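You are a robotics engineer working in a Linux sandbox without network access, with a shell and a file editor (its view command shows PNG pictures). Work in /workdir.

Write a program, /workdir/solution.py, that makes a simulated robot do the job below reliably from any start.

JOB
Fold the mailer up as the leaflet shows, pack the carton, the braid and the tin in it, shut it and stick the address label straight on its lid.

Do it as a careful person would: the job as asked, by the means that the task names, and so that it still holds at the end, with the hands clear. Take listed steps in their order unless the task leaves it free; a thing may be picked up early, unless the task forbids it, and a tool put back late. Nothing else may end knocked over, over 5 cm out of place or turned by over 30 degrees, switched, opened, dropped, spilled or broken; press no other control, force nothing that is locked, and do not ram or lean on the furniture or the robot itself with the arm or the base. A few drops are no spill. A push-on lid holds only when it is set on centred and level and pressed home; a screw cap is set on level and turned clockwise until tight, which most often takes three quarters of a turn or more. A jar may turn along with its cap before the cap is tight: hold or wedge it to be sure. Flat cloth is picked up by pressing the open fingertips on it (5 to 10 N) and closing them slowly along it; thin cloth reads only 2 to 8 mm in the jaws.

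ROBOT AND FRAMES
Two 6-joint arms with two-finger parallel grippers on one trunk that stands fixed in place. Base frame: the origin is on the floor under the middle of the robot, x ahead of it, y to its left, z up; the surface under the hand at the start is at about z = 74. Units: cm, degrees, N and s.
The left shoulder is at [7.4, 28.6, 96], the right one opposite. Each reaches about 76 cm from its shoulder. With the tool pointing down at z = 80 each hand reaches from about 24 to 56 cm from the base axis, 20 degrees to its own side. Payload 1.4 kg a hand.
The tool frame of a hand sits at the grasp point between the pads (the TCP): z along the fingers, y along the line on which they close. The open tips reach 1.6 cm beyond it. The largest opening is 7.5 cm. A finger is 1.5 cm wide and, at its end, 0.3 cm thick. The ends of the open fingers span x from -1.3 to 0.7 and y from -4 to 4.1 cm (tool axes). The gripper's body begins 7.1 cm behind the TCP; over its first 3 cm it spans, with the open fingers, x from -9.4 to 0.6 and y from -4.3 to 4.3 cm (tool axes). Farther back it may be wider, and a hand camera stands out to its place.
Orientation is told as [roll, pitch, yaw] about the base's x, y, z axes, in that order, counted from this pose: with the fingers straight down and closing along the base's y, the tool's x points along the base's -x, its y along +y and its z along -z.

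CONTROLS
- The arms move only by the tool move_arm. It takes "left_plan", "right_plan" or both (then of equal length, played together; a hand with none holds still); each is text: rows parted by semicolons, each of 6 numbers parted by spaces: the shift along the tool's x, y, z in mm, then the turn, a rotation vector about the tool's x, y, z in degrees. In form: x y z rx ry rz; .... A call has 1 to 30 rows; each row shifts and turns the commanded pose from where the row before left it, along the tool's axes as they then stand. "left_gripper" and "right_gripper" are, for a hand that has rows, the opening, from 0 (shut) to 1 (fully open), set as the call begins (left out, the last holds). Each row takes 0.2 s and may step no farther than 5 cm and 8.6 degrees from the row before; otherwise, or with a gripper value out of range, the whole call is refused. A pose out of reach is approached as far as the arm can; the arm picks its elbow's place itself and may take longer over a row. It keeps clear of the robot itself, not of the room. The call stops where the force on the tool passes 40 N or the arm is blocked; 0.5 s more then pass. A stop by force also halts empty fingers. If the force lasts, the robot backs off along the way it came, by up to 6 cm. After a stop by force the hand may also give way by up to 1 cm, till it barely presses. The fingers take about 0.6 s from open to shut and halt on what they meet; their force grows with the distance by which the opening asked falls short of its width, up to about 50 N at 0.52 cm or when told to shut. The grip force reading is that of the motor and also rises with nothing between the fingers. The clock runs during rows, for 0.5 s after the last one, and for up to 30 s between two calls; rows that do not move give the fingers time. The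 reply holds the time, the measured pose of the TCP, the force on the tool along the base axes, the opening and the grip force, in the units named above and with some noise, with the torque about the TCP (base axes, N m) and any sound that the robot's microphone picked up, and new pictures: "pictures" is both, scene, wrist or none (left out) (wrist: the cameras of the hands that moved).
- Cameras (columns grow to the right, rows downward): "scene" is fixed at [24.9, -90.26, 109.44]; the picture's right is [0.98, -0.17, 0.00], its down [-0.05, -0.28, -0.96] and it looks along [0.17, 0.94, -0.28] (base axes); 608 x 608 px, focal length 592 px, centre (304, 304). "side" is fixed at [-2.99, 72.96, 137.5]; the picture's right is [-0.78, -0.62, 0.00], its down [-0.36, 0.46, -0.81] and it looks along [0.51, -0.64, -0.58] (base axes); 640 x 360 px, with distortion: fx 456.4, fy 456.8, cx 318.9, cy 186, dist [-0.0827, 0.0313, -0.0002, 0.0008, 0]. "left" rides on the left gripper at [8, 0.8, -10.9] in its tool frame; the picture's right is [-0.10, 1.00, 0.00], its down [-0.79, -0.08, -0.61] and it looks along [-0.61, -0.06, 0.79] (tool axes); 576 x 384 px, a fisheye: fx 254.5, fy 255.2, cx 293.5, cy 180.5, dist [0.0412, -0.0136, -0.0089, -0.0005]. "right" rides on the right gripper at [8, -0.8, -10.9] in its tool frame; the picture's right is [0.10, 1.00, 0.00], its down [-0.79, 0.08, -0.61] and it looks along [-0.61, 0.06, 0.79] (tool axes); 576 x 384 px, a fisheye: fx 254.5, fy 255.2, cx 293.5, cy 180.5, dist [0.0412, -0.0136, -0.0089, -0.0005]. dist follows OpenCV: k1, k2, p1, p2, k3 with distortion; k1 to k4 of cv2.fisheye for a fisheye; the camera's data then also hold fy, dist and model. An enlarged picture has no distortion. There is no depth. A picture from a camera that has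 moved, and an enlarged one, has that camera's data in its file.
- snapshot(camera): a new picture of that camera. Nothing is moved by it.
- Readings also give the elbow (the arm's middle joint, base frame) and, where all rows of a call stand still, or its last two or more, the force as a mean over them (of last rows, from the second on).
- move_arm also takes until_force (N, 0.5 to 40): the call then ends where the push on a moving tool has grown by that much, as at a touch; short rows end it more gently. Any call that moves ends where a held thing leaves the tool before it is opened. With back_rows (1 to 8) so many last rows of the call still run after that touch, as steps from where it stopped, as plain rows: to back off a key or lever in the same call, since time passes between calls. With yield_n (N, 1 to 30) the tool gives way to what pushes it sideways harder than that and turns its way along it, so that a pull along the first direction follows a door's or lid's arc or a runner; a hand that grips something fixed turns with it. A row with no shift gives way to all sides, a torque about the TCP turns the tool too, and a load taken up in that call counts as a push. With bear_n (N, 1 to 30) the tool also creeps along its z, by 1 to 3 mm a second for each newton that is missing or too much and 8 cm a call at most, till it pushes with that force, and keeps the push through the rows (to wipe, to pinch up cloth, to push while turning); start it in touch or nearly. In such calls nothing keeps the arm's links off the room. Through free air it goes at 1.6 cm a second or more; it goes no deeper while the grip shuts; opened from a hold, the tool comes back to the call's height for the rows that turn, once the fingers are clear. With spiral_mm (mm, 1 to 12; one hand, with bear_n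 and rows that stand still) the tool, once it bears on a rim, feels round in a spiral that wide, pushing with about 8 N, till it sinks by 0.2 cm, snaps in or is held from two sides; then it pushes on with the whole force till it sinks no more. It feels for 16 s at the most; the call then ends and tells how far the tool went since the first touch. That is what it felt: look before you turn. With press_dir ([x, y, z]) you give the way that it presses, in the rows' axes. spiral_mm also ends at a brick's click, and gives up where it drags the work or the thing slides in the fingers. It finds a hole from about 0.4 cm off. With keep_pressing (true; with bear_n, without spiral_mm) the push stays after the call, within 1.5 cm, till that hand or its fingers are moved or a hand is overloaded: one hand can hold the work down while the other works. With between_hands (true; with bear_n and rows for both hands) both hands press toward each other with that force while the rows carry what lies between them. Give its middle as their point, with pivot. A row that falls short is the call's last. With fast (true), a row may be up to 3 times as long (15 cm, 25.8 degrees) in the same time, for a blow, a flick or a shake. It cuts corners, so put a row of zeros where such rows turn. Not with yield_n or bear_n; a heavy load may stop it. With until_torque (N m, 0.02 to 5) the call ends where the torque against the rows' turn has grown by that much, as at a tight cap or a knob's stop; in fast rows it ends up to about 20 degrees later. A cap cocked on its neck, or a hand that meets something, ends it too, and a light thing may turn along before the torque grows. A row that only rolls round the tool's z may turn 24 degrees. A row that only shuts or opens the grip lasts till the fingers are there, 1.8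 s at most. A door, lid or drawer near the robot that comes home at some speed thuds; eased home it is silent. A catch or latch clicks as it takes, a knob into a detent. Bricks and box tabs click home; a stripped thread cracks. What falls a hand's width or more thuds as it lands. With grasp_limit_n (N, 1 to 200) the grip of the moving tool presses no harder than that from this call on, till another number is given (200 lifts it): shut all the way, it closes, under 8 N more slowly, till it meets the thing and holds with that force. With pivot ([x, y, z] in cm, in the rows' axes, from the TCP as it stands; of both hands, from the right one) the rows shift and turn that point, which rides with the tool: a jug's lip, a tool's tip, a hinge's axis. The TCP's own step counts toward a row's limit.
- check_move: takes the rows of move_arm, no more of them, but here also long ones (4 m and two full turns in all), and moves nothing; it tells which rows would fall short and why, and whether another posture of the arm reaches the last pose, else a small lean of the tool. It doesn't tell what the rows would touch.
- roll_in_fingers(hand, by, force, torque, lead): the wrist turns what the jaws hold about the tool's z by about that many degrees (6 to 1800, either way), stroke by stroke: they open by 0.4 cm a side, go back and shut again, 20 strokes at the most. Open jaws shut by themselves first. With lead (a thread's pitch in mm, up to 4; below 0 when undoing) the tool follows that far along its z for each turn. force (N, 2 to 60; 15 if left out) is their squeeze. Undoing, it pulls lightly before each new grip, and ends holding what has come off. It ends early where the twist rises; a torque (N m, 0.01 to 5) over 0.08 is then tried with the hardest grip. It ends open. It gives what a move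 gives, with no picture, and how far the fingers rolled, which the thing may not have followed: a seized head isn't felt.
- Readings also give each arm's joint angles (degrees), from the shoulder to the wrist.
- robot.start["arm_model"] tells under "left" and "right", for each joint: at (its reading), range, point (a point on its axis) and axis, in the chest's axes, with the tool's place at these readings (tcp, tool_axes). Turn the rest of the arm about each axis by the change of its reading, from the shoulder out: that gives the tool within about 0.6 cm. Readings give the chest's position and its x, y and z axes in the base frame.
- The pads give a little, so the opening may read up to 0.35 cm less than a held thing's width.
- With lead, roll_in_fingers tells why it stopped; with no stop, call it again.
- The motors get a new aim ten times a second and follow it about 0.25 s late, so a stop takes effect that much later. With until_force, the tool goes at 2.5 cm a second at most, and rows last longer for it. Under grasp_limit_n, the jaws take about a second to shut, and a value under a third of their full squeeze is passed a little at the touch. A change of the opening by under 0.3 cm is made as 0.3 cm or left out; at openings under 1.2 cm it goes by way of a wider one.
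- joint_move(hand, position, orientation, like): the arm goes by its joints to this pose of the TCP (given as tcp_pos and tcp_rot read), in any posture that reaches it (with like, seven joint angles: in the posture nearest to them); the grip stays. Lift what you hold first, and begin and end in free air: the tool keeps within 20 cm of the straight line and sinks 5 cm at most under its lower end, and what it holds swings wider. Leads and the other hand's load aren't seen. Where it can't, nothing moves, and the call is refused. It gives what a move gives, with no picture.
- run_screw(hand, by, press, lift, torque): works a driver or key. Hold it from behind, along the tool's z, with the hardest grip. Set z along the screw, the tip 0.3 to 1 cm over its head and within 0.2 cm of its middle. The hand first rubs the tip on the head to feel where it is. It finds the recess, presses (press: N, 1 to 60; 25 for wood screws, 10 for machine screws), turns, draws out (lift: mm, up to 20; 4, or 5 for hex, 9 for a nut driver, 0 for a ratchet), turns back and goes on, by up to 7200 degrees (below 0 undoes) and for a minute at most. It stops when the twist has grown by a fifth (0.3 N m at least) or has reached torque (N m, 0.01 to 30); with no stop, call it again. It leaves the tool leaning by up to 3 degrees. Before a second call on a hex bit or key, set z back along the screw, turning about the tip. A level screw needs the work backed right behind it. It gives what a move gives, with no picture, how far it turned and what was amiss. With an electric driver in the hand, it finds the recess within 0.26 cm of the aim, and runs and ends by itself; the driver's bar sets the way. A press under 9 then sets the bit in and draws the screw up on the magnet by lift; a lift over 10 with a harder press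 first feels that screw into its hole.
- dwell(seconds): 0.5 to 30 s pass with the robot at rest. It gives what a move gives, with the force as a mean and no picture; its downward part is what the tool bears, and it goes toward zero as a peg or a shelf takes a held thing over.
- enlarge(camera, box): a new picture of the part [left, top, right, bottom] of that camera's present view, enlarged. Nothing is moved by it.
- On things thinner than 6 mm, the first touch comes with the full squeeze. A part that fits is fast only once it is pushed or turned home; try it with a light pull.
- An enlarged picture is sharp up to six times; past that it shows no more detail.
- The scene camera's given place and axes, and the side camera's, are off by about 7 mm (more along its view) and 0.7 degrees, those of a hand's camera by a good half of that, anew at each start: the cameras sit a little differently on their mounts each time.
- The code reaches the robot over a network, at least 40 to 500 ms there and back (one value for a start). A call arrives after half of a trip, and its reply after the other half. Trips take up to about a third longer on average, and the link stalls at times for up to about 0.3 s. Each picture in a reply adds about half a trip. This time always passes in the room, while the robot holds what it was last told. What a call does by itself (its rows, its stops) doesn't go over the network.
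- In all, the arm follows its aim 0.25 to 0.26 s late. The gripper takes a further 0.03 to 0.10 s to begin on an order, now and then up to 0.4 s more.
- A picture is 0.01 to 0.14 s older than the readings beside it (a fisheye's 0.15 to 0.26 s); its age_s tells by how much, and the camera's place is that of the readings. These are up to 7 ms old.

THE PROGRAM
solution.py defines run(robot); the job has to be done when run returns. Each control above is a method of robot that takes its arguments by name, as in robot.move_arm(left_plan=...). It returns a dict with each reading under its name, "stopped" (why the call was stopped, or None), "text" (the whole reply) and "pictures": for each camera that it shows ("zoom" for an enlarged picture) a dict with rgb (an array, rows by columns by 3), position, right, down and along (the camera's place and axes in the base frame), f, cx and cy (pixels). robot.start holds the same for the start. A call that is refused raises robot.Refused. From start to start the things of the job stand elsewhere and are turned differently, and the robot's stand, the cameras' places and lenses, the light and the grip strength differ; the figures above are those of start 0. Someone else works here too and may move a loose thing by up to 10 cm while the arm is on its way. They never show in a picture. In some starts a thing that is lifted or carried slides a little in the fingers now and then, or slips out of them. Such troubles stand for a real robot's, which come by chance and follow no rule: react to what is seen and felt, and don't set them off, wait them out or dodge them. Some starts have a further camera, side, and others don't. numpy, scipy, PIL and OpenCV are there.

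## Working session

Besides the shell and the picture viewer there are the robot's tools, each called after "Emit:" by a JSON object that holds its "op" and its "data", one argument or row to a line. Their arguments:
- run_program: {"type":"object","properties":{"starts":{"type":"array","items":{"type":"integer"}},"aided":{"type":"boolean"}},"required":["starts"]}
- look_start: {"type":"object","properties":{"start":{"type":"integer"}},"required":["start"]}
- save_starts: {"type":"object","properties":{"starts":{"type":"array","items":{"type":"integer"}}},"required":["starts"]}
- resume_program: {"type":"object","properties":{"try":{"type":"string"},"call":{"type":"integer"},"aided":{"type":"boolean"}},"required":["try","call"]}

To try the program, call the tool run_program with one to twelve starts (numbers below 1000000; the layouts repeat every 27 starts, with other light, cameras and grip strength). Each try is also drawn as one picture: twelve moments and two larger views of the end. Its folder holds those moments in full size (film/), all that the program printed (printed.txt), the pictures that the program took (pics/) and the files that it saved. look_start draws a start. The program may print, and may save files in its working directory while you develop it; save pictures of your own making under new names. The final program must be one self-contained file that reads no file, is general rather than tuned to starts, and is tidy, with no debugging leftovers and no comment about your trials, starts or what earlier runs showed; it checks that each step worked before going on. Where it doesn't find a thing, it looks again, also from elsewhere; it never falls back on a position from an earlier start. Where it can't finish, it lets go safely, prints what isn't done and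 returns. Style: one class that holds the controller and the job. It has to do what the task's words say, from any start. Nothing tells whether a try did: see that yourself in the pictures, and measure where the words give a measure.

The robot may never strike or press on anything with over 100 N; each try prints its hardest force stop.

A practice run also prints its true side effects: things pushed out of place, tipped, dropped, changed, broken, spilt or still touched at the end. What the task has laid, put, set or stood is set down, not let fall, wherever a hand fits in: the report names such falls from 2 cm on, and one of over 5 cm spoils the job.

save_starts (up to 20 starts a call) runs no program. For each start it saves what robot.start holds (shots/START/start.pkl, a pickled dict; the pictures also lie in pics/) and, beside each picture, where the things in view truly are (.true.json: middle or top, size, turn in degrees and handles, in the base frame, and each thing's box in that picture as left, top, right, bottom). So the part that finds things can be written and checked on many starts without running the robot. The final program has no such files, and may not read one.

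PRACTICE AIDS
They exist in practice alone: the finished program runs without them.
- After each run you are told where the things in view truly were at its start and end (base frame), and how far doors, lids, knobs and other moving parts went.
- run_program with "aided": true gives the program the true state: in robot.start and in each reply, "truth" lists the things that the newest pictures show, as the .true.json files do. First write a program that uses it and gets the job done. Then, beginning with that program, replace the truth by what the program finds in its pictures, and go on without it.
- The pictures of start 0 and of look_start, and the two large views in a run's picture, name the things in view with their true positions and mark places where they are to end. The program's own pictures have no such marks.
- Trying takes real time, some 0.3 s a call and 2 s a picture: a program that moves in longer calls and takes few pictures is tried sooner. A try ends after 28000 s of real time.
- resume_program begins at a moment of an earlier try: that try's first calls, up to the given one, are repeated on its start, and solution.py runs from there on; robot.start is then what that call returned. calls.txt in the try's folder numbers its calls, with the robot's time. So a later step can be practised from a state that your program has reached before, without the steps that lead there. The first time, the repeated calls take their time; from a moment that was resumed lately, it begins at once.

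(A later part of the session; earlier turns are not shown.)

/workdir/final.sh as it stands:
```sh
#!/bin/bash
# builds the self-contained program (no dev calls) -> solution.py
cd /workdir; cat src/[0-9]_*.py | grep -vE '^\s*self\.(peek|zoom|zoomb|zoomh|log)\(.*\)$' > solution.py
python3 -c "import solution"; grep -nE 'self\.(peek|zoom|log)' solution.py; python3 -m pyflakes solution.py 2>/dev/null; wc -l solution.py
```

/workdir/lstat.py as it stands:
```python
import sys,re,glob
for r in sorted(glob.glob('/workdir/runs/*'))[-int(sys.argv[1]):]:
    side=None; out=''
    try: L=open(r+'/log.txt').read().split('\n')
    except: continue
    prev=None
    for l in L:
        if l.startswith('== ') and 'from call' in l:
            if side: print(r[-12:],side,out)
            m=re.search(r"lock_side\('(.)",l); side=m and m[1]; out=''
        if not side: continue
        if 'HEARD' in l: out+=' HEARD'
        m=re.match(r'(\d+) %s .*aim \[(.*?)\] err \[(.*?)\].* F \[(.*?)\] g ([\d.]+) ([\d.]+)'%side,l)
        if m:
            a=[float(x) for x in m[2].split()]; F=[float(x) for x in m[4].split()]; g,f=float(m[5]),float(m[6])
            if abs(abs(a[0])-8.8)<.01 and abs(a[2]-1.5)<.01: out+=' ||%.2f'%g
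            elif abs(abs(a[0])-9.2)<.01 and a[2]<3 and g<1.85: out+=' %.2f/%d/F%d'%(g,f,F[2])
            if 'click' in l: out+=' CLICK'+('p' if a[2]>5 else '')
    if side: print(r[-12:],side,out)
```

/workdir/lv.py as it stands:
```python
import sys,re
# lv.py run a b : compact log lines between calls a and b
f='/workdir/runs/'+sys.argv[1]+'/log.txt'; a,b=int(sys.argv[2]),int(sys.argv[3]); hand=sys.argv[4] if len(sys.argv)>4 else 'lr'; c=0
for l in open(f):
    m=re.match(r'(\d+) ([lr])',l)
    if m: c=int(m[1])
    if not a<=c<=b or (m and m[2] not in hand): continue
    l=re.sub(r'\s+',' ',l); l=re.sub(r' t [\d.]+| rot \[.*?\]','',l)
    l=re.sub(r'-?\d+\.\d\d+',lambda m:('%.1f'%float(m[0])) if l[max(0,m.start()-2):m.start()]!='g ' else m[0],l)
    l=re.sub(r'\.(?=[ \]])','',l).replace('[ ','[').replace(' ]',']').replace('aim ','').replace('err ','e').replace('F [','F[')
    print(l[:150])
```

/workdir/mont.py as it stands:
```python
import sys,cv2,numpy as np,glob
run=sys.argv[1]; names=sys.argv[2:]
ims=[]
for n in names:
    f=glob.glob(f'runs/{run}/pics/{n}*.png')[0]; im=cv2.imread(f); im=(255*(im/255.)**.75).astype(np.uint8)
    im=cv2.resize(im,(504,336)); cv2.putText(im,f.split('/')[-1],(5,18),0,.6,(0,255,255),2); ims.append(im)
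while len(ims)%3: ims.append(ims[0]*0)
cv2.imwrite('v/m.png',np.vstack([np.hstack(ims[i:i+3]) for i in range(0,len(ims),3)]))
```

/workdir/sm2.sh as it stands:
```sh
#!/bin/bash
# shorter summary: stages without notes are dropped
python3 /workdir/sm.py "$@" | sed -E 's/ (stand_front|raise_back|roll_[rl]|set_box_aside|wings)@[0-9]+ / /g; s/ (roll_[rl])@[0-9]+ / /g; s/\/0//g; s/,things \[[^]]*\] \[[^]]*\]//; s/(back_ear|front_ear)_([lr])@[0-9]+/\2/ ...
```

Emit:
{"op": "run_program", "data": {
  "starts": [1042,1043,1044,1045,1046,1047],
  "aided": true
}}

```text
start 1042: the program ran to its end; ended at 781 s after 384 calls; force stops 0; side effects: none; picture: runs/116_start1042/film.png
truly, at the start (base frame, cm): mailer middle [43.4, -3.7, 74.1], turned -81.0 degrees; carton middle [60.0, -40.3, 75.2], turned 98.0 degrees; mailer inside top [43.8, -3.6, 74.3], turned -81.0 degrees; braid middle [51.9, -41.0, 75.2], turned 91.0 degrees; tin middle [43.6, -41.8, 75.2], turned 103.0 degrees; address label middle [48.0, 32.3, 81.5], turned -116.0 degrees; label feeder middle [51.6, 30.5, 77.7], turned -116.0 degrees; mailer left inner wall middle [40.3, 17.0, 74.1], turned to 0.0 degrees (shut 90.0, open 0.0); mailer left wall top middle [40.9, 13.1, 74.1], turned to 0.0 degrees (shut 90.0, open 0.0); mailer left outer wall middle [41.5, 9.2, 74.1], turned to -0.0 degrees (shut 90.0, open 0.0); mailer left front ear middle [33.2, 6.2, 74.1], turned to -0.0 degrees (shut 90.0, open 0.0); order tray middle [51.9, -41.0, 74.6], turned 95.0 degrees; mailer left back ear middle [50.3, 8.8, 74.1], turned to 0.0 degrees (shut 90.0, open 0.0); mailer right inner wall middle [46.6, -24.3, 74.1], turned to 0.0 degrees (shut 90.0, open 0.0)
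truly, at the end (base frame, cm): mailer middle [40.1, -5.6, 74.1], turned -93.0 degrees; carton middle [41.1, -2.9, 75.1], turned 178.0 degrees; mailer inside top [40.5, -5.6, 74.3], turned -93.0 degrees; braid middle [40.6, -8.7, 75.1], turned 178.0 degrees; tin middle [40.1, -2.9, 76.7], turned 111.0 degrees; address label middle [40.1, -7.4, 81.4], turned -93.0 degrees; mailer right wall top middle [39.6, -14.6, 81.5], turned to 88.9 degrees (shut 90.0, open 0.0); mailer right front ear middle [36.7, -14.5, 77.7], turned to 89.5 degrees (shut 90.0, open 0.0); mailer right lid wing middle [39.9, -13.2, 78.6], turned to 103.0 degrees (shut 90.0, open 0.0); mailer right outer wall middle [39.6, -14.9, 77.8], turned to 89.6 degrees (shut 90.0, open 0.0); mailer right inner wall middle [39.7, -14.2, 77.9], turned to 90.5 degrees (shut 90.0, open 0.0); mailer right back ear middle [42.4, -14.7, 77.6], turned to 89.5 degrees (shut 90.0, open 0.0); mailer left wall top middle [40.5, 3.4, 81.5], turned to 86.2 degrees (shut 90.0, open 0.0); mailer lid middle [40.1, -5.6, 81.2], turned to 91.5 degrees (shut 90.0, open 0.0); mailer left outer wall middle [40.5, 3.8, 77.8], turned to 89.6 degrees (shut 90.0, open 0.0); mailer left front ear middle [37.6, 3.5, 77.7], turned to 89.5 degrees (shut 90.0, open 0.0)
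truly, parts that move: mailer left inner wall turns from 90 (shut) to 0 (open) degrees: 0 at the start, 0 to 110.5 on the way, 93.2 at the end; mailer left wall top turns from 90 (shut) to 0 (open) degrees: 0 at the start, 0 to 99.1 on the way, 86.2 at the end; mailer left outer wall turns from 90 (shut) to 0 (open) degrees: -0 at the start, -0 to 90.4 on the way, 89.6 at the end; mailer left front ear turns from 90 (shut) to 0 (open) degrees: -0 at the start, -40.9 to 172 on the way, 89.5 at the end; mailer left back ear turns from 90 (shut) to 0 (open) degrees: 0 at the start, 0 to 172 on the way, 89.5 at the end; mailer right inner wall turns from 90 (shut) to 0 (open) degrees: 0 at the start, 0 to 109.7 on the way, 90.5 at the end; mailer right front ear turns from 90 (shut) to 0 (open) degrees: -0 at the start, -40.9 to 172 on the way, 89.5 at the end; mailer right wall top turns from 90 (shut) to 0 (open) degrees: 0 at the start, 0 to 98.5 on the way, 88.9 at the end

start 1043: the program ran to its end; ended at 789 s after 395 calls; force stops 0; side effects: none; picture: runs/116_start1043/film.png
truly, at the start (base frame, cm): mailer middle [40.7, -9.7, 74.1], turned -37.0 degrees; carton middle [45.3, -36.3, 75.2], turned -123.0 degrees; mailer inside top [40.9, -9.4, 74.3], turned -37.0 degrees; braid middle [51.9, -41.1, 75.2], turned -130.0 degrees; tin middle [58.6, -46.0, 75.2], turned -118.0 degrees; address label middle [43.9, 29.1, 81.5], turned -56.0 degrees; mailer front wall middle [35.4, -16.6, 74.1], turned to 0.0 degrees (shut 90.0, open 0.0); label feeder middle [47.3, 31.4, 77.7], turned -56.0 degrees; mailer right front ear middle [44.4, -23.4, 74.1], turned to -0.0 degrees (shut 90.0, open 0.0); mailer left front ear middle [26.5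, -9.7, 74.1], turned to -0.0 degrees (shut 90.0, open 0.0); mailer right outer wall middle [51.0, -17.6, 74.1], turned to -0.0 degrees (shut 90.0, open 0.0); mailer left outer wall middle [30.4, -1.8, 74.1], turned to -0.0 degrees (shut 90.0, open 0.0); order tray middle [51.9, -41.1, 74.6], turned -126.0 degrees; mailer right wall top middle [54.2, -20.0, 74.1], turned to 0.0 degrees (shut 90.0, open 0.0); mailer left wall top middle [27.2, 0.6, 74.1], turned to -0.0 degrees (shut 90.0, open 0.0); mailer left lid wing middle [42.6, 10.7, 74.1], turned to 0.0 degrees (shut 90.0, open 0.0)
truly, at the end (base frame, cm): mailer middle [38.8, -5.4, 74.1], turned -96.0 degrees; carton middle [39.1, -2.7, 75.1], turned 172.0 degrees; mailer inside top [39.2, -5.5, 74.3], turned -96.0 degrees; braid middle [39.0, -8.6, 75.1], turned 174.0 degrees; tin middle [40.2, -2.5, 76.7], turned -113.0 degrees; address label middle [39.0, -7.2, 81.4], turned -96.0 degrees; mailer right wall top middle [37.9, -14.4, 81.5], turned to 86.6 degrees (shut 90.0, open 0.0); mailer right front ear middle [35.0, -14.1, 77.7], turned to 89.5 degrees (shut 90.0, open 0.0); mailer right lid wing middle [38.3, -13.0, 78.6], turned to 103.0 degrees (shut 90.0, open 0.0); mailer right outer wall middle [37.9, -14.7, 77.8], turned to 89.6 degrees (shut 90.0, open 0.0); mailer right inner wall middle [37.9, -14.0, 77.9], turned to 92.8 degrees (shut 90.0, open 0.0); mailer right back ear middle [40.7, -14.7, 77.6], turned to 89.5 degrees (shut 90.0, open 0.0); mailer left wall top middle [39.7, 3.5, 81.5], turned to 87.4 degrees (shut 90.0, open 0.0); mailer lid middle [38.8, -5.4, 81.2], turned to 91.5 degrees (shut 90.0, open 0.0); mailer left outer wall middle [39.8, 3.9, 77.8], turned to 89.6 degrees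 (shut 90.0, open 0.0); mailer left front ear middle [36.8, 3.8, 77.7], turned to 89.5 degrees (shut 90.0, open 0.0)
truly, parts that move: mailer front wall turns from 90 (shut) to 0 (open) degrees: 0 at the start, 0 to 148.6 on the way, 89.3 at the end; mailer right front ear turns from 90 (shut) to 0 (open) degrees: -0 at the start, -34 to 172 on the way, 89.5 at the end; mailer left front ear turns from 90 (shut) to 0 (open) degrees: -0 at the start, -34 to 172 on the way, 89.5 at the end; mailer right outer wall turns from 90 (shut) to 0 (open) degrees: -0 at the start, -0 to 90.4 on the way, 89.6 at the end; mailer left outer wall turns from 90 (shut) to 0 (open) degrees: -0 at the start, -0 to 90.4 on the way, 89.6 at the end; mailer right wall top turns from 90 (shut) to 0 (open) degrees: 0 at the start, 0 to 98.3 on the way, 86.6 at the end; mailer left wall top turns from 90 (shut) to 0 (open) degrees: -0 at the start, -0 to 98.4 on the way, 87.4 at the end; mailer left lid wing turns from 90 (shut) to 0 (open) degrees: 0 at the start, -0.3 to 172 on the way, 103.2 at the end

start 1044: the program ran to its end; ended at 775 s after 425 calls; force stops 0; side effects: none; picture: runs/116_start1044/film.png
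truly, at the start (base frame, cm): mailer middle [44.4, 11.9, 74.1], turned -68.0 degrees; carton middle [37.1, -23.7, 75.2], turned -89.0 degrees; mailer inside top [44.8, 12.0, 74.3], turned -68.0 degrees; braid middle [45.3, -24.0, 75.2], turned -96.0 degrees; tin middle [53.6, -24.3, 75.2], turned -84.0 degrees; address label middle [40.7, 51.5, 81.5], turned -99.0 degrees; label feeder middle [44.7, 50.8, 77.7], turned -99.0 degrees; mailer right front ear middle [40.7, -1.8, 74.1], turned to -0.0 degrees (shut 90.0, open 0.0); mailer left inner wall middle [36.5, 31.2, 74.1], turned to 0.0 degrees (shut 90.0, open 0.0); mailer front wall middle [36.3, 8.6, 74.1], turned to 0.0 degrees (shut 90.0, open 0.0); mailer left wall top middle [38.0, 27.6, 74.1], turned to 0.0 degrees (shut 90.0, open 0.0); mailer right outer wall middle [49.3, -0.2, 74.1], turned to -0.0 degrees (shut 90.0, open 0.0); mailer right wall top middle [50.8, -3.8, 74.1], turned to 0.0 degrees (shut 90.0, open 0.0); mailer left front ear middle [32.1, 19.0, 74.1], turned to -0.0 degrees (shut 90.0, open 0.0); mailer right inner wall middle [52.3, -7.4, 74.1], turned to 0.0 degrees (shut 90.0, open 0.0); order tray middle [45.3, -24.0, 74.6], turned -92.0 degrees
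truly, at the end (base frame, cm): mailer middle [42.3, 4.2, 74.1], turned -106.0 degrees; carton middle [43.8, 6.7, 75.1], turned 164.0 degrees; mailer inside top [42.6, 4.1, 74.3], turned -106.0 degrees; braid middle [42.1, 1.1, 75.1], turned 164.0 degrees; tin middle [44.5, 6.3, 76.7], turned -112.0 degrees; address label middle [41.9, 2.6, 81.4], turned -105.0 degrees; mailer right wall top middle [39.8, -4.5, 81.5], turned to 89.1 degrees (shut 90.0, open 0.0); mailer right front ear middle [37.0, -3.7, 77.7], turned to 89.7 degrees (shut 90.0, open 0.0); mailer right lid wing middle [40.4, -3.2, 78.6], turned to 102.9 degrees (shut 90.0, open 0.0); mailer right outer wall middle [39.7, -4.8, 77.8], turned to 89.6 degrees (shut 90.0, open 0.0); mailer right inner wall middle [39.9, -4.1, 77.9], turned to 90.3 degrees (shut 90.0, open 0.0); mailer right back ear middle [42.5, -5.2, 77.6], turned to 89.5 degrees (shut 90.0, open 0.0); mailer left wall top middle [44.7, 12.9, 81.5], turned to 86.9 degrees (shut 90.0, open 0.0); mailer lid middle [42.3, 4.2, 81.2], turned to 91.5 degrees (shut 90.0, open 0.0); mailer left outer wall middle [44.8, 13.2, 77.8], turned to 89.6 degrees (shut 90.0, open 0.0); mailer left front ear middle [41.9, 13.6, 77.7], turned to 89.6 degrees (shut 90.0, open 0.0)
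truly, parts that move: mailer right front ear turns from 90 (shut) to 0 (open) degrees: -0 at the start, -30 to 172 on the way, 89.7 at the end; mailer left inner wall turns from 90 (shut) to 0 (open) degrees: 0 at the start, 0 to 110.4 on the way, 92.5 at the end; mailer front wall turns from 90 (shut) to 0 (open) degrees: 0 at the start, 0 to 147.7 on the way, 89.3 at the end; mailer left wall top turns from 90 (shut) to 0 (open) degrees: 0 at the start, 0 to 99 on the way, 86.9 at the end; mailer right outer wall turns from 90 (shut) to 0 (open) degrees: -0 at the start, -0.2 to 90.4 on the way, 89.6 at the end; mailer right wall top turns from 90 (shut) to 0 (open) degrees: 0 at the start, 0 to 98.6 on the way, 89.1 at the end; mailer left front ear turns from 90 (shut) to 0 (open) degrees: -0 at the start, -30 to 172 on the way, 89.6 at the end; mailer right inner wall turns from 90 (shut) to 0 (open) degrees: 0 at the start, 0 to 110.4 on the way, 90.3 at the end

start 1045: the program ran to its end; ended at 796 s after 470 calls; force stops 0; side effects: none; picture: runs/116_start1045/film.png
truly, at the start (base frame, cm): mailer middle [41.7, -7.9, 74.1], turned -116.0 degrees; carton middle [38.6, -39.0, 75.2], turned -116.0 degrees; mailer inside top [42.1, -8.0, 74.3], turned -116.0 degrees; braid middle [45.7, -43.0, 75.2], turned -123.0 degrees; tin middle [53.0, -47.0, 75.2], turned -111.0 degrees; address label middle [48.8, 35.8, 81.5], turned -124.0 degrees; mailer front wall middle [33.9, -4.0, 74.1], turned to 0.0 degrees (shut 90.0, open 0.0); mailer right inner wall middle [32.5, -26.6, 74.1], turned to 0.0 degrees (shut 90.0, open 0.0); mailer left front ear middle [38.9, 6.1, 74.1], turned to -0.0 degrees (shut 90.0, open 0.0);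 mailer right wall top middle [34.3, -23.1, 74.1], turned to 0.0 degrees (shut 90.0, open 0.0); order tray middle [45.7, -43.0, 74.6], turned -119.0 degrees; mailer right outer wall middle [36.0, -19.5, 74.1], turned to -0.0 degrees (shut 90.0, open 0.0); mailer right front ear middle [29.0, -14.2, 74.1], turned to -0.0 degrees (shut 90.0, open 0.0); mailer left outer wall middle [47.5, 3.8, 74.1], turned to -0.0 degrees (shut 90.0, open 0.0); mailer right back ear middle [44.5, -21.8, 74.1], turned to 0.0 degrees (shut 90.0, open 0.0); mailer left wall top middle [49.2, 7.4, 74.1], turned to 0.0 degrees (shut 90.0, open 0.0)
truly, at the end (base frame, cm): mailer middle [43.4, -3.7, 74.1], turned -110.0 degrees; carton middle [45.0, -1.1, 75.1], turned 158.0 degrees; mailer inside top [43.8, -3.8, 74.3], turned -110.0 degrees; braid middle [42.7, -6.6, 75.1], turned 159.0 degrees; tin middle [45.3, -1.2, 76.7], turned -102.0 degrees; address label middle [42.8, -5.8, 81.4], turned -111.0 degrees; mailer right wall top middle [40.2, -12.1, 81.5], turned to 87.7 degrees (shut 90.0, open 0.0); mailer right lid wing middle [41.0, -10.9, 78.6], turned to 102.8 degrees (shut 90.0, open 0.0); mailer right front ear middle [37.5, -11.1, 77.7], turned to 89.7 degrees (shut 90.0, open 0.0); mailer right outer wall middle [40.1, -12.4, 77.8], turned to 89.6 degrees (shut 90.0, open 0.0); mailer right inner wall middle [40.4, -11.8, 77.9], turned to 91.7 degrees (shut 90.0, open 0.0); mailer right back ear middle [42.9, -13.1, 77.6], turned to 89.5 degrees (shut 90.0, open 0.0); mailer left wall top middle [46.5, 4.8, 81.5], turned to 86.0 degrees (shut 90.0, open 0.0); mailer lid middle [43.4, -3.7, 81.2], turned to 91.5 degrees (shut 90.0, open 0.0); mailer left outer wall middle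 [46.7, 5.1, 77.8], turned to 89.6 degrees (shut 90.0, open 0.0); mailer left front ear middle [43.8, 5.8, 77.7], turned to 89.7 degrees (shut 90.0, open 0.0)
truly, parts that move: mailer front wall turns from 90 (shut) to 0 (open) degrees: 0 at the start, 0 to 148.9 on the way, 89.3 at the end; mailer right inner wall turns from 90 (shut) to 0 (open) degrees: 0 at the start, 0 to 111.2 on the way, 91.7 at the end; mailer left front ear turns from 90 (shut) to 0 (open) degrees: -0 at the start, -35.6 to 172 on the way, 89.7 at the end; mailer right wall top turns from 90 (shut) to 0 (open) degrees: 0 at the start, 0 to 90.1 on the way, 87.7 at the end; mailer right outer wall turns from 90 (shut) to 0 (open) degrees: -0 at the start, -0 to 90.4 on the way, 89.6 at the end; mailer right front ear turns from 90 (shut) to 0 (open) degrees: -0 at the start, -35.6 to 172 on the way, 89.7 at the end; mailer left outer wall turns from 90 (shut) to 0 (open) degrees: -0 at the start, -0 to 90.4 on the way, 89.6 at the end; mailer right back ear turns from 90 (shut) to 0 (open) degrees: 0 at the start, 0 to 172 on the way, 89.5 at the end

start 1046: the program ran to its end; ended at 293 s after 177 calls; force stops 1, the hardest at 42 N; side effects: parcel left back ear is still touched; parcel right inner is still touched; picture: runs/116_start1046/film.png
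truly, at the start (base frame, cm): mailer middle [46.2, 2.9, 74.1], turned -68.0 degrees; carton middle [39.8, -34.9, 75.2], turned -91.0 degrees; mailer inside top [46.5, 3.1, 74.3], turned -68.0 degrees; braid middle [48.0, -35.5, 75.2], turned -98.0 degrees; tin middle [56.3, -36.0, 75.2], turned -86.0 degrees; address label middle [50.5, 42.4, 81.5], turned -123.0 degrees; mailer left front ear middle [33.9, 10.2, 74.1], turned to -0.0 degrees (shut 90.0, open 0.0); mailer front wall middle [38.0, -0.3, 74.1], turned to -0.0 degrees (shut 90.0, open 0.0); mailer right front ear middle [42.3, -10.8, 74.1], turned to -0.0 degrees (shut 90.0, open 0.0); mailer left outer wall middle [41.3, 15.0, 74.1], turned to -0.0 degrees (shut 90.0, open 0.0); mailer left wall top middle [39.8, 18.7, 74.1], turned to 0.0 degrees (shut 90.0, open 0.0); mailer left inner wall middle [38.3, 22.3, 74.1], turned to 0.0 degrees (shut 90.0, open 0.0); mailer right outer wall middle [51.0, -9.1, 74.1], turned to -0.0 degrees (shut 90.0, open 0.0); mailer right wall top middle [52.5, -12.8, 74.1], turned to 0.0 degrees (shut 90.0, open 0.0); mailer right inner wall middle [54.0, -16.4, 74.1], turned to 0.0 degrees (shut 90.0, open 0.0); mailer left back ear middle [50.0, 16.6, 74.1], turned to 0.0 degrees (shut 90.0, open 0.0)
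truly, at the end (base frame, cm): mailer middle [41.7, 4.3, 74.3], turned -87.0 degrees; carton middle [39.8, -34.9, 75.2], turned -91.0 degrees; mailer inside top [42.1, 4.4, 74.4], turned -87.0 degrees; braid middle [48.0, -35.5, 75.2], turned -98.0 degrees; tin middle [56.3, -36.0, 75.2], turned -86.0 degrees; address label middle [50.5, 42.4, 81.5], turned -123.0 degrees; mailer left back ear middle [43.9, 13.1, 77.7], turned to 98.0 degrees (shut 90.0, open 0.0); mailer right inner wall middle [42.5, -10.4, 83.6], turned to 22.7 degrees (shut 90.0, open 0.0); mailer left front ear middle [38.1, 13.0, 77.9], turned to 93.9 degrees (shut 90.0, open 0.0); mailer right wall top middle [42.5, -10.2, 79.7], turned to 21.3 degrees (shut 90.0, open 0.0); mailer left outer wall middle [41.0, 17.3, 74.3], turned to 0.1 degrees (shut 90.0, open 0.0); mailer left lid wing middle [45.6, 15.4, 86.6], turned to -0.2 degrees (shut 90.0, open 0.0); mailer back wall middle [46.6, 4.6, 78.0], turned to 92.7 degrees (shut 90.0, open 0.0); mailer right outer wall middle [42.4, -7.5, 76.8], turned to 45.6 degrees (shut 90.0, open 0.0); mailer left wall top middle [40.7, 21.3, 74.4], turned to 0.1 degrees (shut 90.0, open 0.0); mailer right lid wing middle [46.9, -6.3, 86.5], turned to -0.1 degrees (shut 90.0, open 0.0)
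truly, parts that move: mailer left front ear turns from 90 (shut) to 0 (open) degrees: -0 at the start, -41.9 to 172 on the way, 93.9 at the end; mailer front wall turns from 90 (shut) to 0 (open) degrees: -0 at the start, -0.1 to 150.5 on the way, 86.6 at the end; mailer right front ear turns from 90 (shut) to 0 (open) degrees: -0 at the start, -41.9 to 172 on the way, 94.3 at the end; mailer left outer wall turns from 90 (shut) to 0 (open) degrees: -0 at the start, -0 to 7.6 on the way, 0.1 at the end; mailer left wall top turns from 90 (shut) to 0 (open) degrees: 0 at the start, 0 to 0.1 on the way, 0.1 at the end; mailer left inner wall turns from 90 (shut) to 0 (open) degrees: 0 at the start, 0 to 0 on the way, 0 at the end; mailer right outer wall turns from 90 (shut) to 0 (open) degrees: -0 at the start, -0 to 55.1 on the way, 45.6 at the end; mailer right wall top turns from 90 (shut) to 0 (open) degrees: 0 at the start, 0 to 21.3 on the way, 21.3 at the end

start 1047: the program ran to its end; ended at 775 s after 406 calls; force stops 0; side effects: none; picture: runs/116_start1047/film.png
truly, at the start (base frame, cm): mailer middle [32.2, 7.2, 74.1], turned -104.0 degrees; carton middle [32.1, -26.1, 75.2], turned -85.0 degrees; mailer inside top [32.6, 7.1, 74.3], turned -104.0 degrees; braid middle [40.3, -25.9, 75.2], turned -92.0 degrees; tin middle [48.6, -25.6, 75.2], turned -80.0 degrees; address label middle [36.6, 43.3, 81.5], turned -115.0 degrees; mailer left outer wall middle [35.3, 19.8, 74.1], turned to -0.0 degrees (shut 90.0, open 0.0); mailer left wall top middle [36.2, 23.7, 74.1], turned to 0.0 degrees (shut 90.0, open 0.0); mailer left back ear middle [43.3, 16.1, 74.1], turned to 0.0 degrees (shut 90.0, open 0.0); mailer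 left front ear middle [26.5, 20.2, 74.1], turned to -0.0 degrees (shut 90.0, open 0.0); mailer left inner wall middle [37.2, 27.5, 74.1], turned to 0.0 degrees (shut 90.0, open 0.0); mailer right inner wall middle [27.2, -13.1, 74.1], turned to 0.0 degrees (shut 90.0, open 0.0); mailer right wall top middle [28.1, -9.3, 74.1], turned to 0.0 degrees (shut 90.0, open 0.0); mailer back wall middle [40.7, 5.1, 74.1], turned to -0.0 degrees (shut 90.0, open 0.0); mailer front wall middle [23.6, 9.3, 74.1], turned to 0.0 degrees (shut 90.0, open 0.0); mailer right outer wall middle [29.1, -5.4, 74.1], turned to -0.0 degrees (shut 90.0, open 0.0)
truly, at the end (base frame, cm): mailer middle [45.0, 4.0, 74.1], turned -102.0 degrees; carton middle [46.6, 6.5, 75.1], turned 169.0 degrees; braid middle [45.1, 0.6, 75.1], turned 169.0 degrees; tin middle [46.5, 6.4, 76.7], turned -102.0 degrees; address label middle [44.8, 2.0, 81.4], turned -102.0 degrees; mailer right wall top middle [43.2, -4.8, 81.5], turned to 89.0 degrees (shut 90.0, open 0.0); mailer right front ear middle [40.4, -4.2, 77.7], turned to 89.7 degrees (shut 90.0, open 0.0); mailer right lid wing middle [43.7, -3.5, 78.6], turned to 102.9 degrees (shut 90.0, open 0.0); mailer right outer wall middle [43.1, -5.2, 77.8], turned to 89.6 degrees (shut 90.0, open 0.0); mailer right inner wall middle [43.3, -4.5, 77.9], turned to 90.4 degrees (shut 90.0, open 0.0); mailer right back ear middle [46.0, -5.4, 77.6], turned to 89.5 degrees (shut 90.0, open 0.0); mailer left wall top middle [46.9, 12.8, 81.5], turned to 87.3 degrees (shut 90.0, open 0.0); mailer lid middle [45.1, 4.0, 81.2], turned to 91.5 degrees (shut 90.0, open 0.0); mailer left outer wall middle [46.9, 13.1, 77.8], turned to 89.6 degrees (shut 90.0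, open 0.0); mailer left front ear middle [44.0, 13.4, 77.7], turned to 89.8 degrees (shut 90.0, open 0.0); mailer left inner wall middle [46.8, 12.4, 77.9], turned to 92.1 degrees (shut 90.0, open 0.0)
truly, parts that move: mailer left outer wall turns from 90 (shut) to 0 (open) degrees: -0 at the start, -0 to 90.4 on the way, 89.6 at the end; mailer left wall top turns from 90 (shut) to 0 (open) degrees: 0 at the start, 0 to 99 on the way, 87.3 at the end; mailer left back ear turns from 90 (shut) to 0 (open) degrees: 0 at the start, 0 to 172 on the way, 89.5 at the end; mailer left front ear turns from 90 (shut) to 0 (open) degrees: -0 at the start, -35.4 to 172 on the way, 89.8 at the end; mailer left inner wall turns from 90 (shut) to 0 (open) degrees: 0 at the start, 0 to 110.1 on the way, 92.1 at the end; mailer right inner wall turns from 90 (shut) to 0 (open) degrees: 0 at the start, 0 to 110 on the way, 90.4 at the end; mailer right wall top turns from 90 (shut) to 0 (open) degrees: 0 at the start, 0 to 98.8 on the way, 89 at the end; mailer back wall turns from 90 (shut) to 0 (open) degrees: -0 at the start, -0.1 to 91.1 on the way, 91 at the end
```

```bash
cd /workdir && ./final.sh; ./sm2.sh 6; python3 lstat.py 6
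```

```text
1892 solution.py
# 116_start1042 edge 28 square_up@11:(39 -1.5 -90 0) r:bite True,91/93 l:bite True,91/93 stand_front@75:bite True,150,90,AGREE0.85 l:pinch 0.62,97/96 r:pinch 0.59,97/95 raise_back@128:35,71,89 lock_r@161:98,70,click change_hands@184:(38.5 0 -85 0) lock_l@203:99,70,click pack@225:box [ 38.94  -0.33 -85.91],c8,c9,c9,IN(-3.1 1.2 1 0.9),b8,b9,b9(0.0),IN(2.8 1.0 2 0.8),t9,t9,t7,IN(-3.2 0.2 0.9) make_room_for_lid@293:box [  39.   -6. -100.] fold_tuck@323:tuck102/108,tuck102/108 shut_lid@331:lid87/60 stick_label@346:L10,L10,plan(0.0 8 30 -1),held(-0.0 0.0 0.96),stuck(0.8 1.00) END 384 real 1041
  off [-0.  -0.   0.1]
# 116_start1043 edge 28 square_up@11:(39 -1 -90 0) r:bite True,91/93 l:bite True,91/93 stand_front@83:bite True,149,89 l:pinch 0.6,94/97 r:pinch 0.6,97/97 raise_back@138:30,64,89 lock_r@171:98,70,click change_hands@193:(38 -2 -80 0.03) lock_l@212:98,70,click pack@235:box [ 37.5   0.  -84. ],c8,c7(0.0),c4(-0.4),IN(-3.3 0.1 -2 0.9),b8,b9(-0.2),b8,IN(2.7 0.7 2 0.8),t9,t9,t8,IN(-3.5 1.4 0.9) make_room_for_lid@303:box [  37.5   -6.  -104. ] fold_tuck@333:tuck102/108,tuck102/108 shut_lid@341:lid87/60 stick_label@357:L10,L10,plan(-0.5 0 45 -1),held(-0.1 0.2 1.00),stuck(0.3 1.00) END 395 real 1067
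  off [-0.  -0.  -0.2]
# 116_start1044 edge 23 square_up@11:(39 9.5 -90 0) r:bite True,87/92 l:bite True,87/91 stand_front@85:bite True,148,88,AGREE0.83,AGREE0.83 l:pinch 0.59,91/94 r:pinch 0.56,94/94 raise_back@141:31,68,89 lock_r@174:99,70,click change_hands@202:(38.5 0 -90 0),TILT3,AGREE0.79 roll_l@211:TILT4 lock_l@221:99,79,66,70,click pack@256:box [ 39.  12. -92.],c6,c8,c7,IN(-3.3 0.5 -0 0.9),b8,b9(0.0),b8,IN(2.6 1.2 0 0.6),t9,t9,t7,IN(-3.4 1.5 0.9) make_room_for_lid@324:box [ 42.   4. -92.] fold_tuck@354:tuck110/108,tuck110/108 shut_lid@362:lid91/60 stick_label@378:L10,L10,plan(1.2 0 45 1),L10,L10,held(-0.3 1.4 0.98),stuck(2.9 0.92) END 425 real 1084
  off [-0.1  0.1  0.4] change_hands(0.1 -0.6 -0.9) roll_l(-0.3 -0.6 -1.3)
# 116_start1045 edge 28 square_up@11:(39 0 -90 0),CAL8/1.7 r:bite True,93/91 l:bite True,89/90 stand_front@84:bite True,149,89 l:pinch 0.61,98/93 r:pinch 0.61,89/93 raise_back@138:30,65,90 lock_r@171:68,69,56,69,click change_hands@227:(38.5 0 -87.5 0) lock_l@246:99,69,STOP259l,69,70,STOP278l,66,70,click,STOP298l pack@302:box [ 38.55  -0.02 -87.93],c7,c8,c6,IN(-3.4 0.9 -1 0.8),b9,b9,b9(-0.1),IN(2.6 0.6 0 0.8),t9,t9,t8,IN(-3.5 1.2 0.9) make_room_for_lid@370:box [  39.   -4. -100.] fold_tuck@400:tuck101/108,tuck100/108 shut_lid@408:lid87/61 stick_label@423:L10,L10,plan(1.2 0 45 1),L10,L10,held(-0.3 -0.2 1.00),stuck(-0.1 1.00) END 470 real 1163
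  off [-0.1  0.  -0.1]
# 116_start1046 CAL6/1.9,edge 33 square_up@11:(39 0 -90 0),CAL2/1.8,CAL8/1.9 r:bite True,93/90 l:bite True,89/90 stand_front@89:bite True,150,90 l:pinch 0.61,87/94 r:pinch 0.56,88/94 raise_back@145:30,64,91 roll_r@168:STOP176r,STOP176l,ERR Blocked('a move was cut short: stopped in row 6 (right hand): the force on the tool passed its limit at 42 N (the readings are from after the stop); the commanded pose is now the measured one') roll_side:1350 move:799 drive:1931 drive:772 END 177 real 429
  off [0.  0.  0.2]
# 116_start1047 edge 18 square_up@11:(38.17 7.5 -90 0) r:bite True,90/92 l:bite True,90/92 stand_front@84:bite True,149,89 l:pinch 0.62,89/94 r:pinch 0.6,91/96 raise_back@138:32,64,89 lock_r@171:99,70,click change_hands@194:(38.5 -5 -90 0) lock_l@213:99,70,click pack@236:box [ 39.  10. -88.],c4,c8,c7,IN(-3.1 1.2 2 0.9),b9,b9(0.1),b9(-0.2),IN(2.9 0.9 1 0.8),t9,t9,t8,IN(-3.3 1.1 0.9) make_room_for_lid@304:box [ 45.   4. -88.] fold_tuck@334:tuck110/108,tuck110/108 shut_lid@342:lid87/60 stick_label@359:L10,L10,plan(1.2 0 45 1),L10,L10,held(0.1 -0.7 1.00),stuck(0.6 0.96) END 406 real 1073
  off [-0.   0.1  0.2]
16_start1042 r  ||0.86 CLICK
16_start1042 l  ||0.86 CLICK
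16_start1043 r  ||0.87 CLICK
16_start1043 l  ||0.90 CLICK
16_start1044 r  ||0.88 CLICK
16_start1044 l  ||2.20 ||0.98 ||0.84 CLICK
16_start1045 r  ||0.86 ||0.86 CLICK
16_start1045 l  ||0.86 ||0.86 ||0.88 CLICK
16_start1047 r  ||0.86 CLICK
16_start1047 l  ||0.88 CLICK
```

```bash
cd /workdir && sed -i 's/abs(abs(a\[0\])-9.2)<.01/abs(abs(a[0])-9.6)<.01/' lstat.py && python3 lstat.py 6; python3 lv.py 116_start1046 160 177; grep -n "== cal\|== goal\|things" runs/116_start1046/log.txt | cut -c1-330; ls runs/116_start1046/pics | tail
```

```text
16_start1042 r  ||0.86 0.90/23/F13 0.90/29/F12 CLICK
16_start1042 l  ||0.86 0.94/23/F15 CLICK
16_start1043 r  ||0.87 0.93/24/F10 CLICK
16_start1043 l  ||0.90 0.90/28/F9 CLICK
16_start1044 r  ||0.88 0.98/27/F19 0.91/33/F15 CLICK
16_start1044 l  ||2.20 ||0.98 ||0.84 0.91/17/F15 CLICK
16_start1045 r  ||0.86 1.38/16/F18 0.90/27/F18 1.43/30/F25 0.89/40/F26 ||0.86 1.69/16/F22 1.01/26/F21 0.91/37/F26 CLICK
16_start1045 l  ||0.86 1.67/16/F18 ||0.86 0.92/21/F18 ||0.88 0.90/21/F13 0.88/38/F7 CLICK
16_start1047 r  ||0.86 0.92/24/F16 CLICK
16_start1047 l  ||0.88 0.90/25/F14 CLICK
160 l [-9 4.2 6.8] e[0.1 0.0 0.1] F[-1 -1 2] g 3.01 0.0 
161 l [-9 5.2 4.0] e[-0.1 0.0 0.1] F[-2 -5 1] g 3.01 0.1 
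162 l [-9 5.2 4.0] e[0.1 0.1 0.1] F[-2 -3 1] g 0.2 53.0 
163 r [9.1 0.4 9.3] e[-0.0 0.1 -0.0] F[-2 3 -1] g 3.01 0.0 
164 l [-9 3.6 3.7] e[0.0 0.2 0.3] F[0 -4 11] g 0.2 52.9 
165 r [14 -3 16] e[0.2 -0.0 0.2] F[3 -4 -1] g 3.01 0.1 
 T 166 bw=90.6 fw=86.6 lbe=88.2 lfe=93.9 [[40.5, 0.6, 74.2], -87.0, 0] 
== loc 0 [40.6 0.6 -87.0] {'back': 91} 
== agree 0.9 
167 l [-9.1 2.6 3.7] e[-0.1 0.1 0.1] F[1 -6 18] g 0.2 53.0 
== job.roll_side('right') from call 168 real 401 
169 r [26 0.4 8] e[0.2 -0.1 0.3] F[1 -0 3] g 0.0 39.9 
169 l [-9.6 2.6 3.7] e[0.0 0.4 0.3] F[2 -2 8] g 0.2 52.6 
170 r [22.4 0.4 2.6] e[0.5 0.1 0.1] F[4 2 -4] g 0.0 40.1 
171 r [21.9 0.4 3.1] e[0.3 0.0 -0.1] F[2 3 -3] g 0.0 39.8 
171 l [-9.1 2.6 3.7] e[-0.4 0.2 -0.1] F[-4 -6 20] g 0.2 53.3 
172 r [18.5 0.4 9.2] e[0.2 0.0 0.1] F[1 3 -2] g 0.0 39.8 
 T 173 bw=92.0 lbe=89.0 lfe=93.9 low=0.6 riw=8.1 row=36.8 rwt=8.9 [[41.0, 1.0, 74.2], -86.0, 0] 
174 r [19.6 0.4 8.1] e[0.1 0.1 0.3] F[2 -0 0] g 5.41 0.0 
175 r [12.1 0.4 8.9] e[2 0.4 -0.4] F[18 -3 9] g 5.3 0.1 
176 r [8.9 0.4 8.6] e[5.4 0.8 -0.7] F[5 -0 3] g 5.36 0.0 stopped in row 6 (right hand): the force on the tool passed 
176 l [-9.1 2.6 3.7] e[-2.9 1.2 0.4] F[-4 0 2] g 0.26 53.0 stopped in row 6 (right hand): the force on the tool passed 
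ERR Blocked('a move was cut short: stopped in row 6 (right hand): the force on the tool passed its limit at 42 N (the readings are from after the stop
 T 177 bw=92.7 lbe=97.9 lfe=93.9 riw=22.7 row=45.6 rwt=21.3 [[41.7, 4.3, 74.3], -87.0, 1] 
== end at call 177 real 429 
22:== cal 6 1.87 [ 0.36  0.18 -0.24 -4.99  0.9   1.98  0.17  0.17 -0.42  0.25  0.08 -0.06  0.05  0.18  0.48  0.47 -1.6  -0.08  0.9 ] [ 0.42 -0.3  -0.14  1.95  1.94 -1.72  0.33 -0.14 -0.54 -0.04 -0.3  -0.03  0.04  0.18  0.47  0.48  1.22  0.57  0.02] [ 46.29   2.96 -68.07]
24:== things [ 45.42 -36.54] [56.22 43.06]
26:== goal [ 39.   0. -90.] [0.]
41:== cal 2 1.75 [ 0.01  0.56 -0.48 -5.31  0.83  1.45  0.18  0.19 -0.45  0.27  0.05 -0.06  0.06  0.18  0.52  0.48 -1.67 -0.25  0.87] [ 0.53 -0.12  0.09  1.5   2.03 -1.16  0.37 -0.19 -0.53 -0.06 -0.29 -0.06  0.04  0.19  0.47  0.48  1.15  0.44  0.24] [ 38.68   0.14 -86.71]
56:== cal 2 0.89 [-0.11  0.55 -0.54 -5.28  0.79  1.22  0.17  0.17 -0.45  0.26  0.05 -0.08  0.06  0.17  0.53  0.48 -1.64 -0.31  0.82] [ 0.64 -0.05  0.2   1.35  2.09 -0.92  0.37 -0.19 -0.54 -0.06 -0.3  -0.08  0.05  0.2   0.46  0.49  1.13  0.36  0.35] [ 38.3   -0.23 -85.76]
71:== cal 2 0.6 [-0.15  0.57 -0.52 -5.35  0.78  1.16  0.17  0.18 -0.44  0.25  0.06 -0.09  0.06  0.17  0.53  0.49 -1.65 -0.31  0.83] [ 0.61 -0.07  0.22  1.37  2.12 -0.9   0.36 -0.19 -0.53 -0.07 -0.3  -0.08  0.05  0.19  0.46  0.5   1.14  0.36  0.35] [ 38.89   0.09 -89.35]
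96:== cal 8 1.94 [ 0.23  0.42  0.06 -6.04  0.93  2.06  0.15  0.18 -0.46  0.31  0.3  -0.06  0.04  0.21  0.64  0.45 -1.64 -0.07  1.06] [ 0.52 -0.09  0.24  1.47  2.19 -1.63  0.34 -0.17 -0.53 -0.11 -0.24 -0.1   0.04  0.19  0.5   0.48  1.28  0.49  0.33] [ 38.83   0.18 -88.66]
183_right.json
183_right.png
190_left.json
190_left.png
198_right.json
198_right.png
206_right.json
206_right.png
210_zoom.json
210_zoom.png
```

View /workdir/runs/116_start1046/film.png

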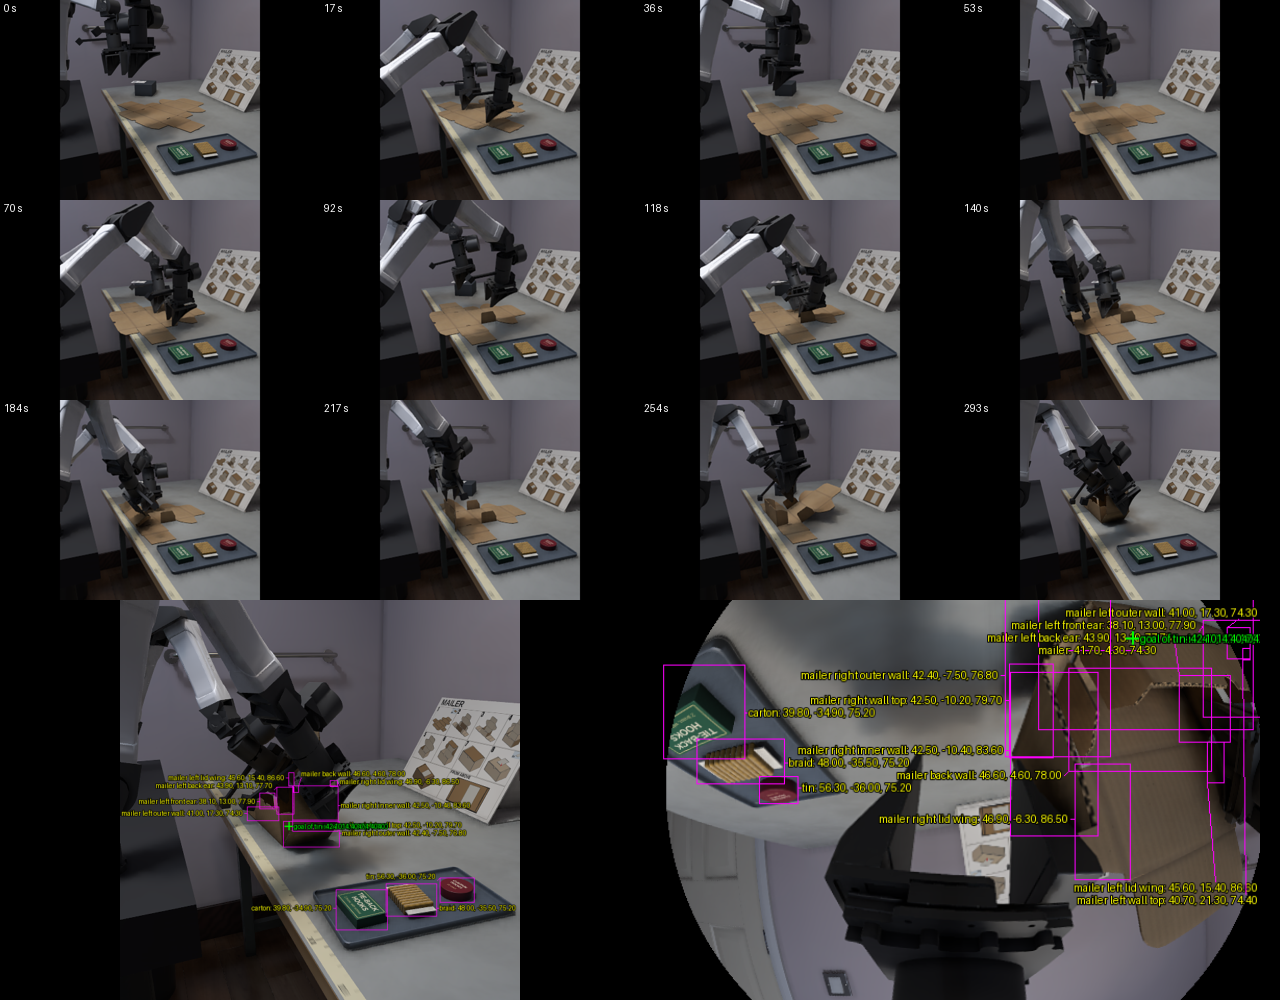

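```bash
cd /workdir && python3 lv.py 116_start1046 115 168 | grep -E '^ T|== ' | cut -c1-140; python3 mont.py 116_start1046 183 198 206 210; ls runs/116_start1046/film
```

```text
== job.crease_front_ear('left') from call 119 real 262 
== pinch 0.6 
 T 130 fw=86.7 lbe=89.9 lfe=94.0 rbe=90.5 rfe=-22.2 [[39.1, 0.2, 74.2], -89.0, 0] 
 T 131 fw=86.7 lbe=89.9 lfe=94.0 rbe=90.5 rfe=-22.2 [[39.1, 0.2, 74.2], -89.0, 0] 
== loc 0 [39 0.2 -89.1] {'front': 86, 'left front ear': 87} 
== agree 0.9 
== job.crease_front_ear('right') from call 132 real 304 
== pinch 0.6 
 T 143 fw=86.6 lbe=89.9 lfe=94.0 rbe=90.4 rfe=94.3 [[39.4, 0.3, 74.1], -89.0, 0] 
 T 144 fw=86.6 lbe=89.9 lfe=94.0 rbe=90.4 rfe=94.3 [[39.4, 0.3, 74.1], -89.0, 0] 
== loc 0 [39.3 0.2 -88.8] {'front': 85, 'right front ear': 88} 
== agree 0.9 
== raise_back_wall from call 145 real 341 
 T 152 bw=29.5 fw=86.6 lbe=89.9 lfe=93.9 rfe=94.3 [[39.4, 0.5, 74.1], -89.0, 0] 
== loc 0 [39.5 0.6 -88.8] {'back': 30} 
== agree 0.9 
 T 159 bw=64.0 fw=86.6 lfe=93.9 rbe=90.2 rfe=94.3 [[39.7, 0.5, 74.2], -88.0, 0] 
== loc 0 [39.5 0.7 -87.8] {'back': 64} 
== agree 1.0 
 T 166 bw=90.6 fw=86.6 lbe=88.2 lfe=93.9 [[40.5, 0.6, 74.2], -87.0, 0] 
== loc 0 [40.6 0.6 -87.0] {'back': 91} 
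== agree 0.9 
== job.roll_side('right') from call 168 real 401 
00_0s.png
01_17s.png
02_36s.png
03_53s.png
04_70s.png
05_92s.png
06_118s.png
07_140s.png
08_184s.png
09_217s.png
10_254s.png
11_293s.png
```

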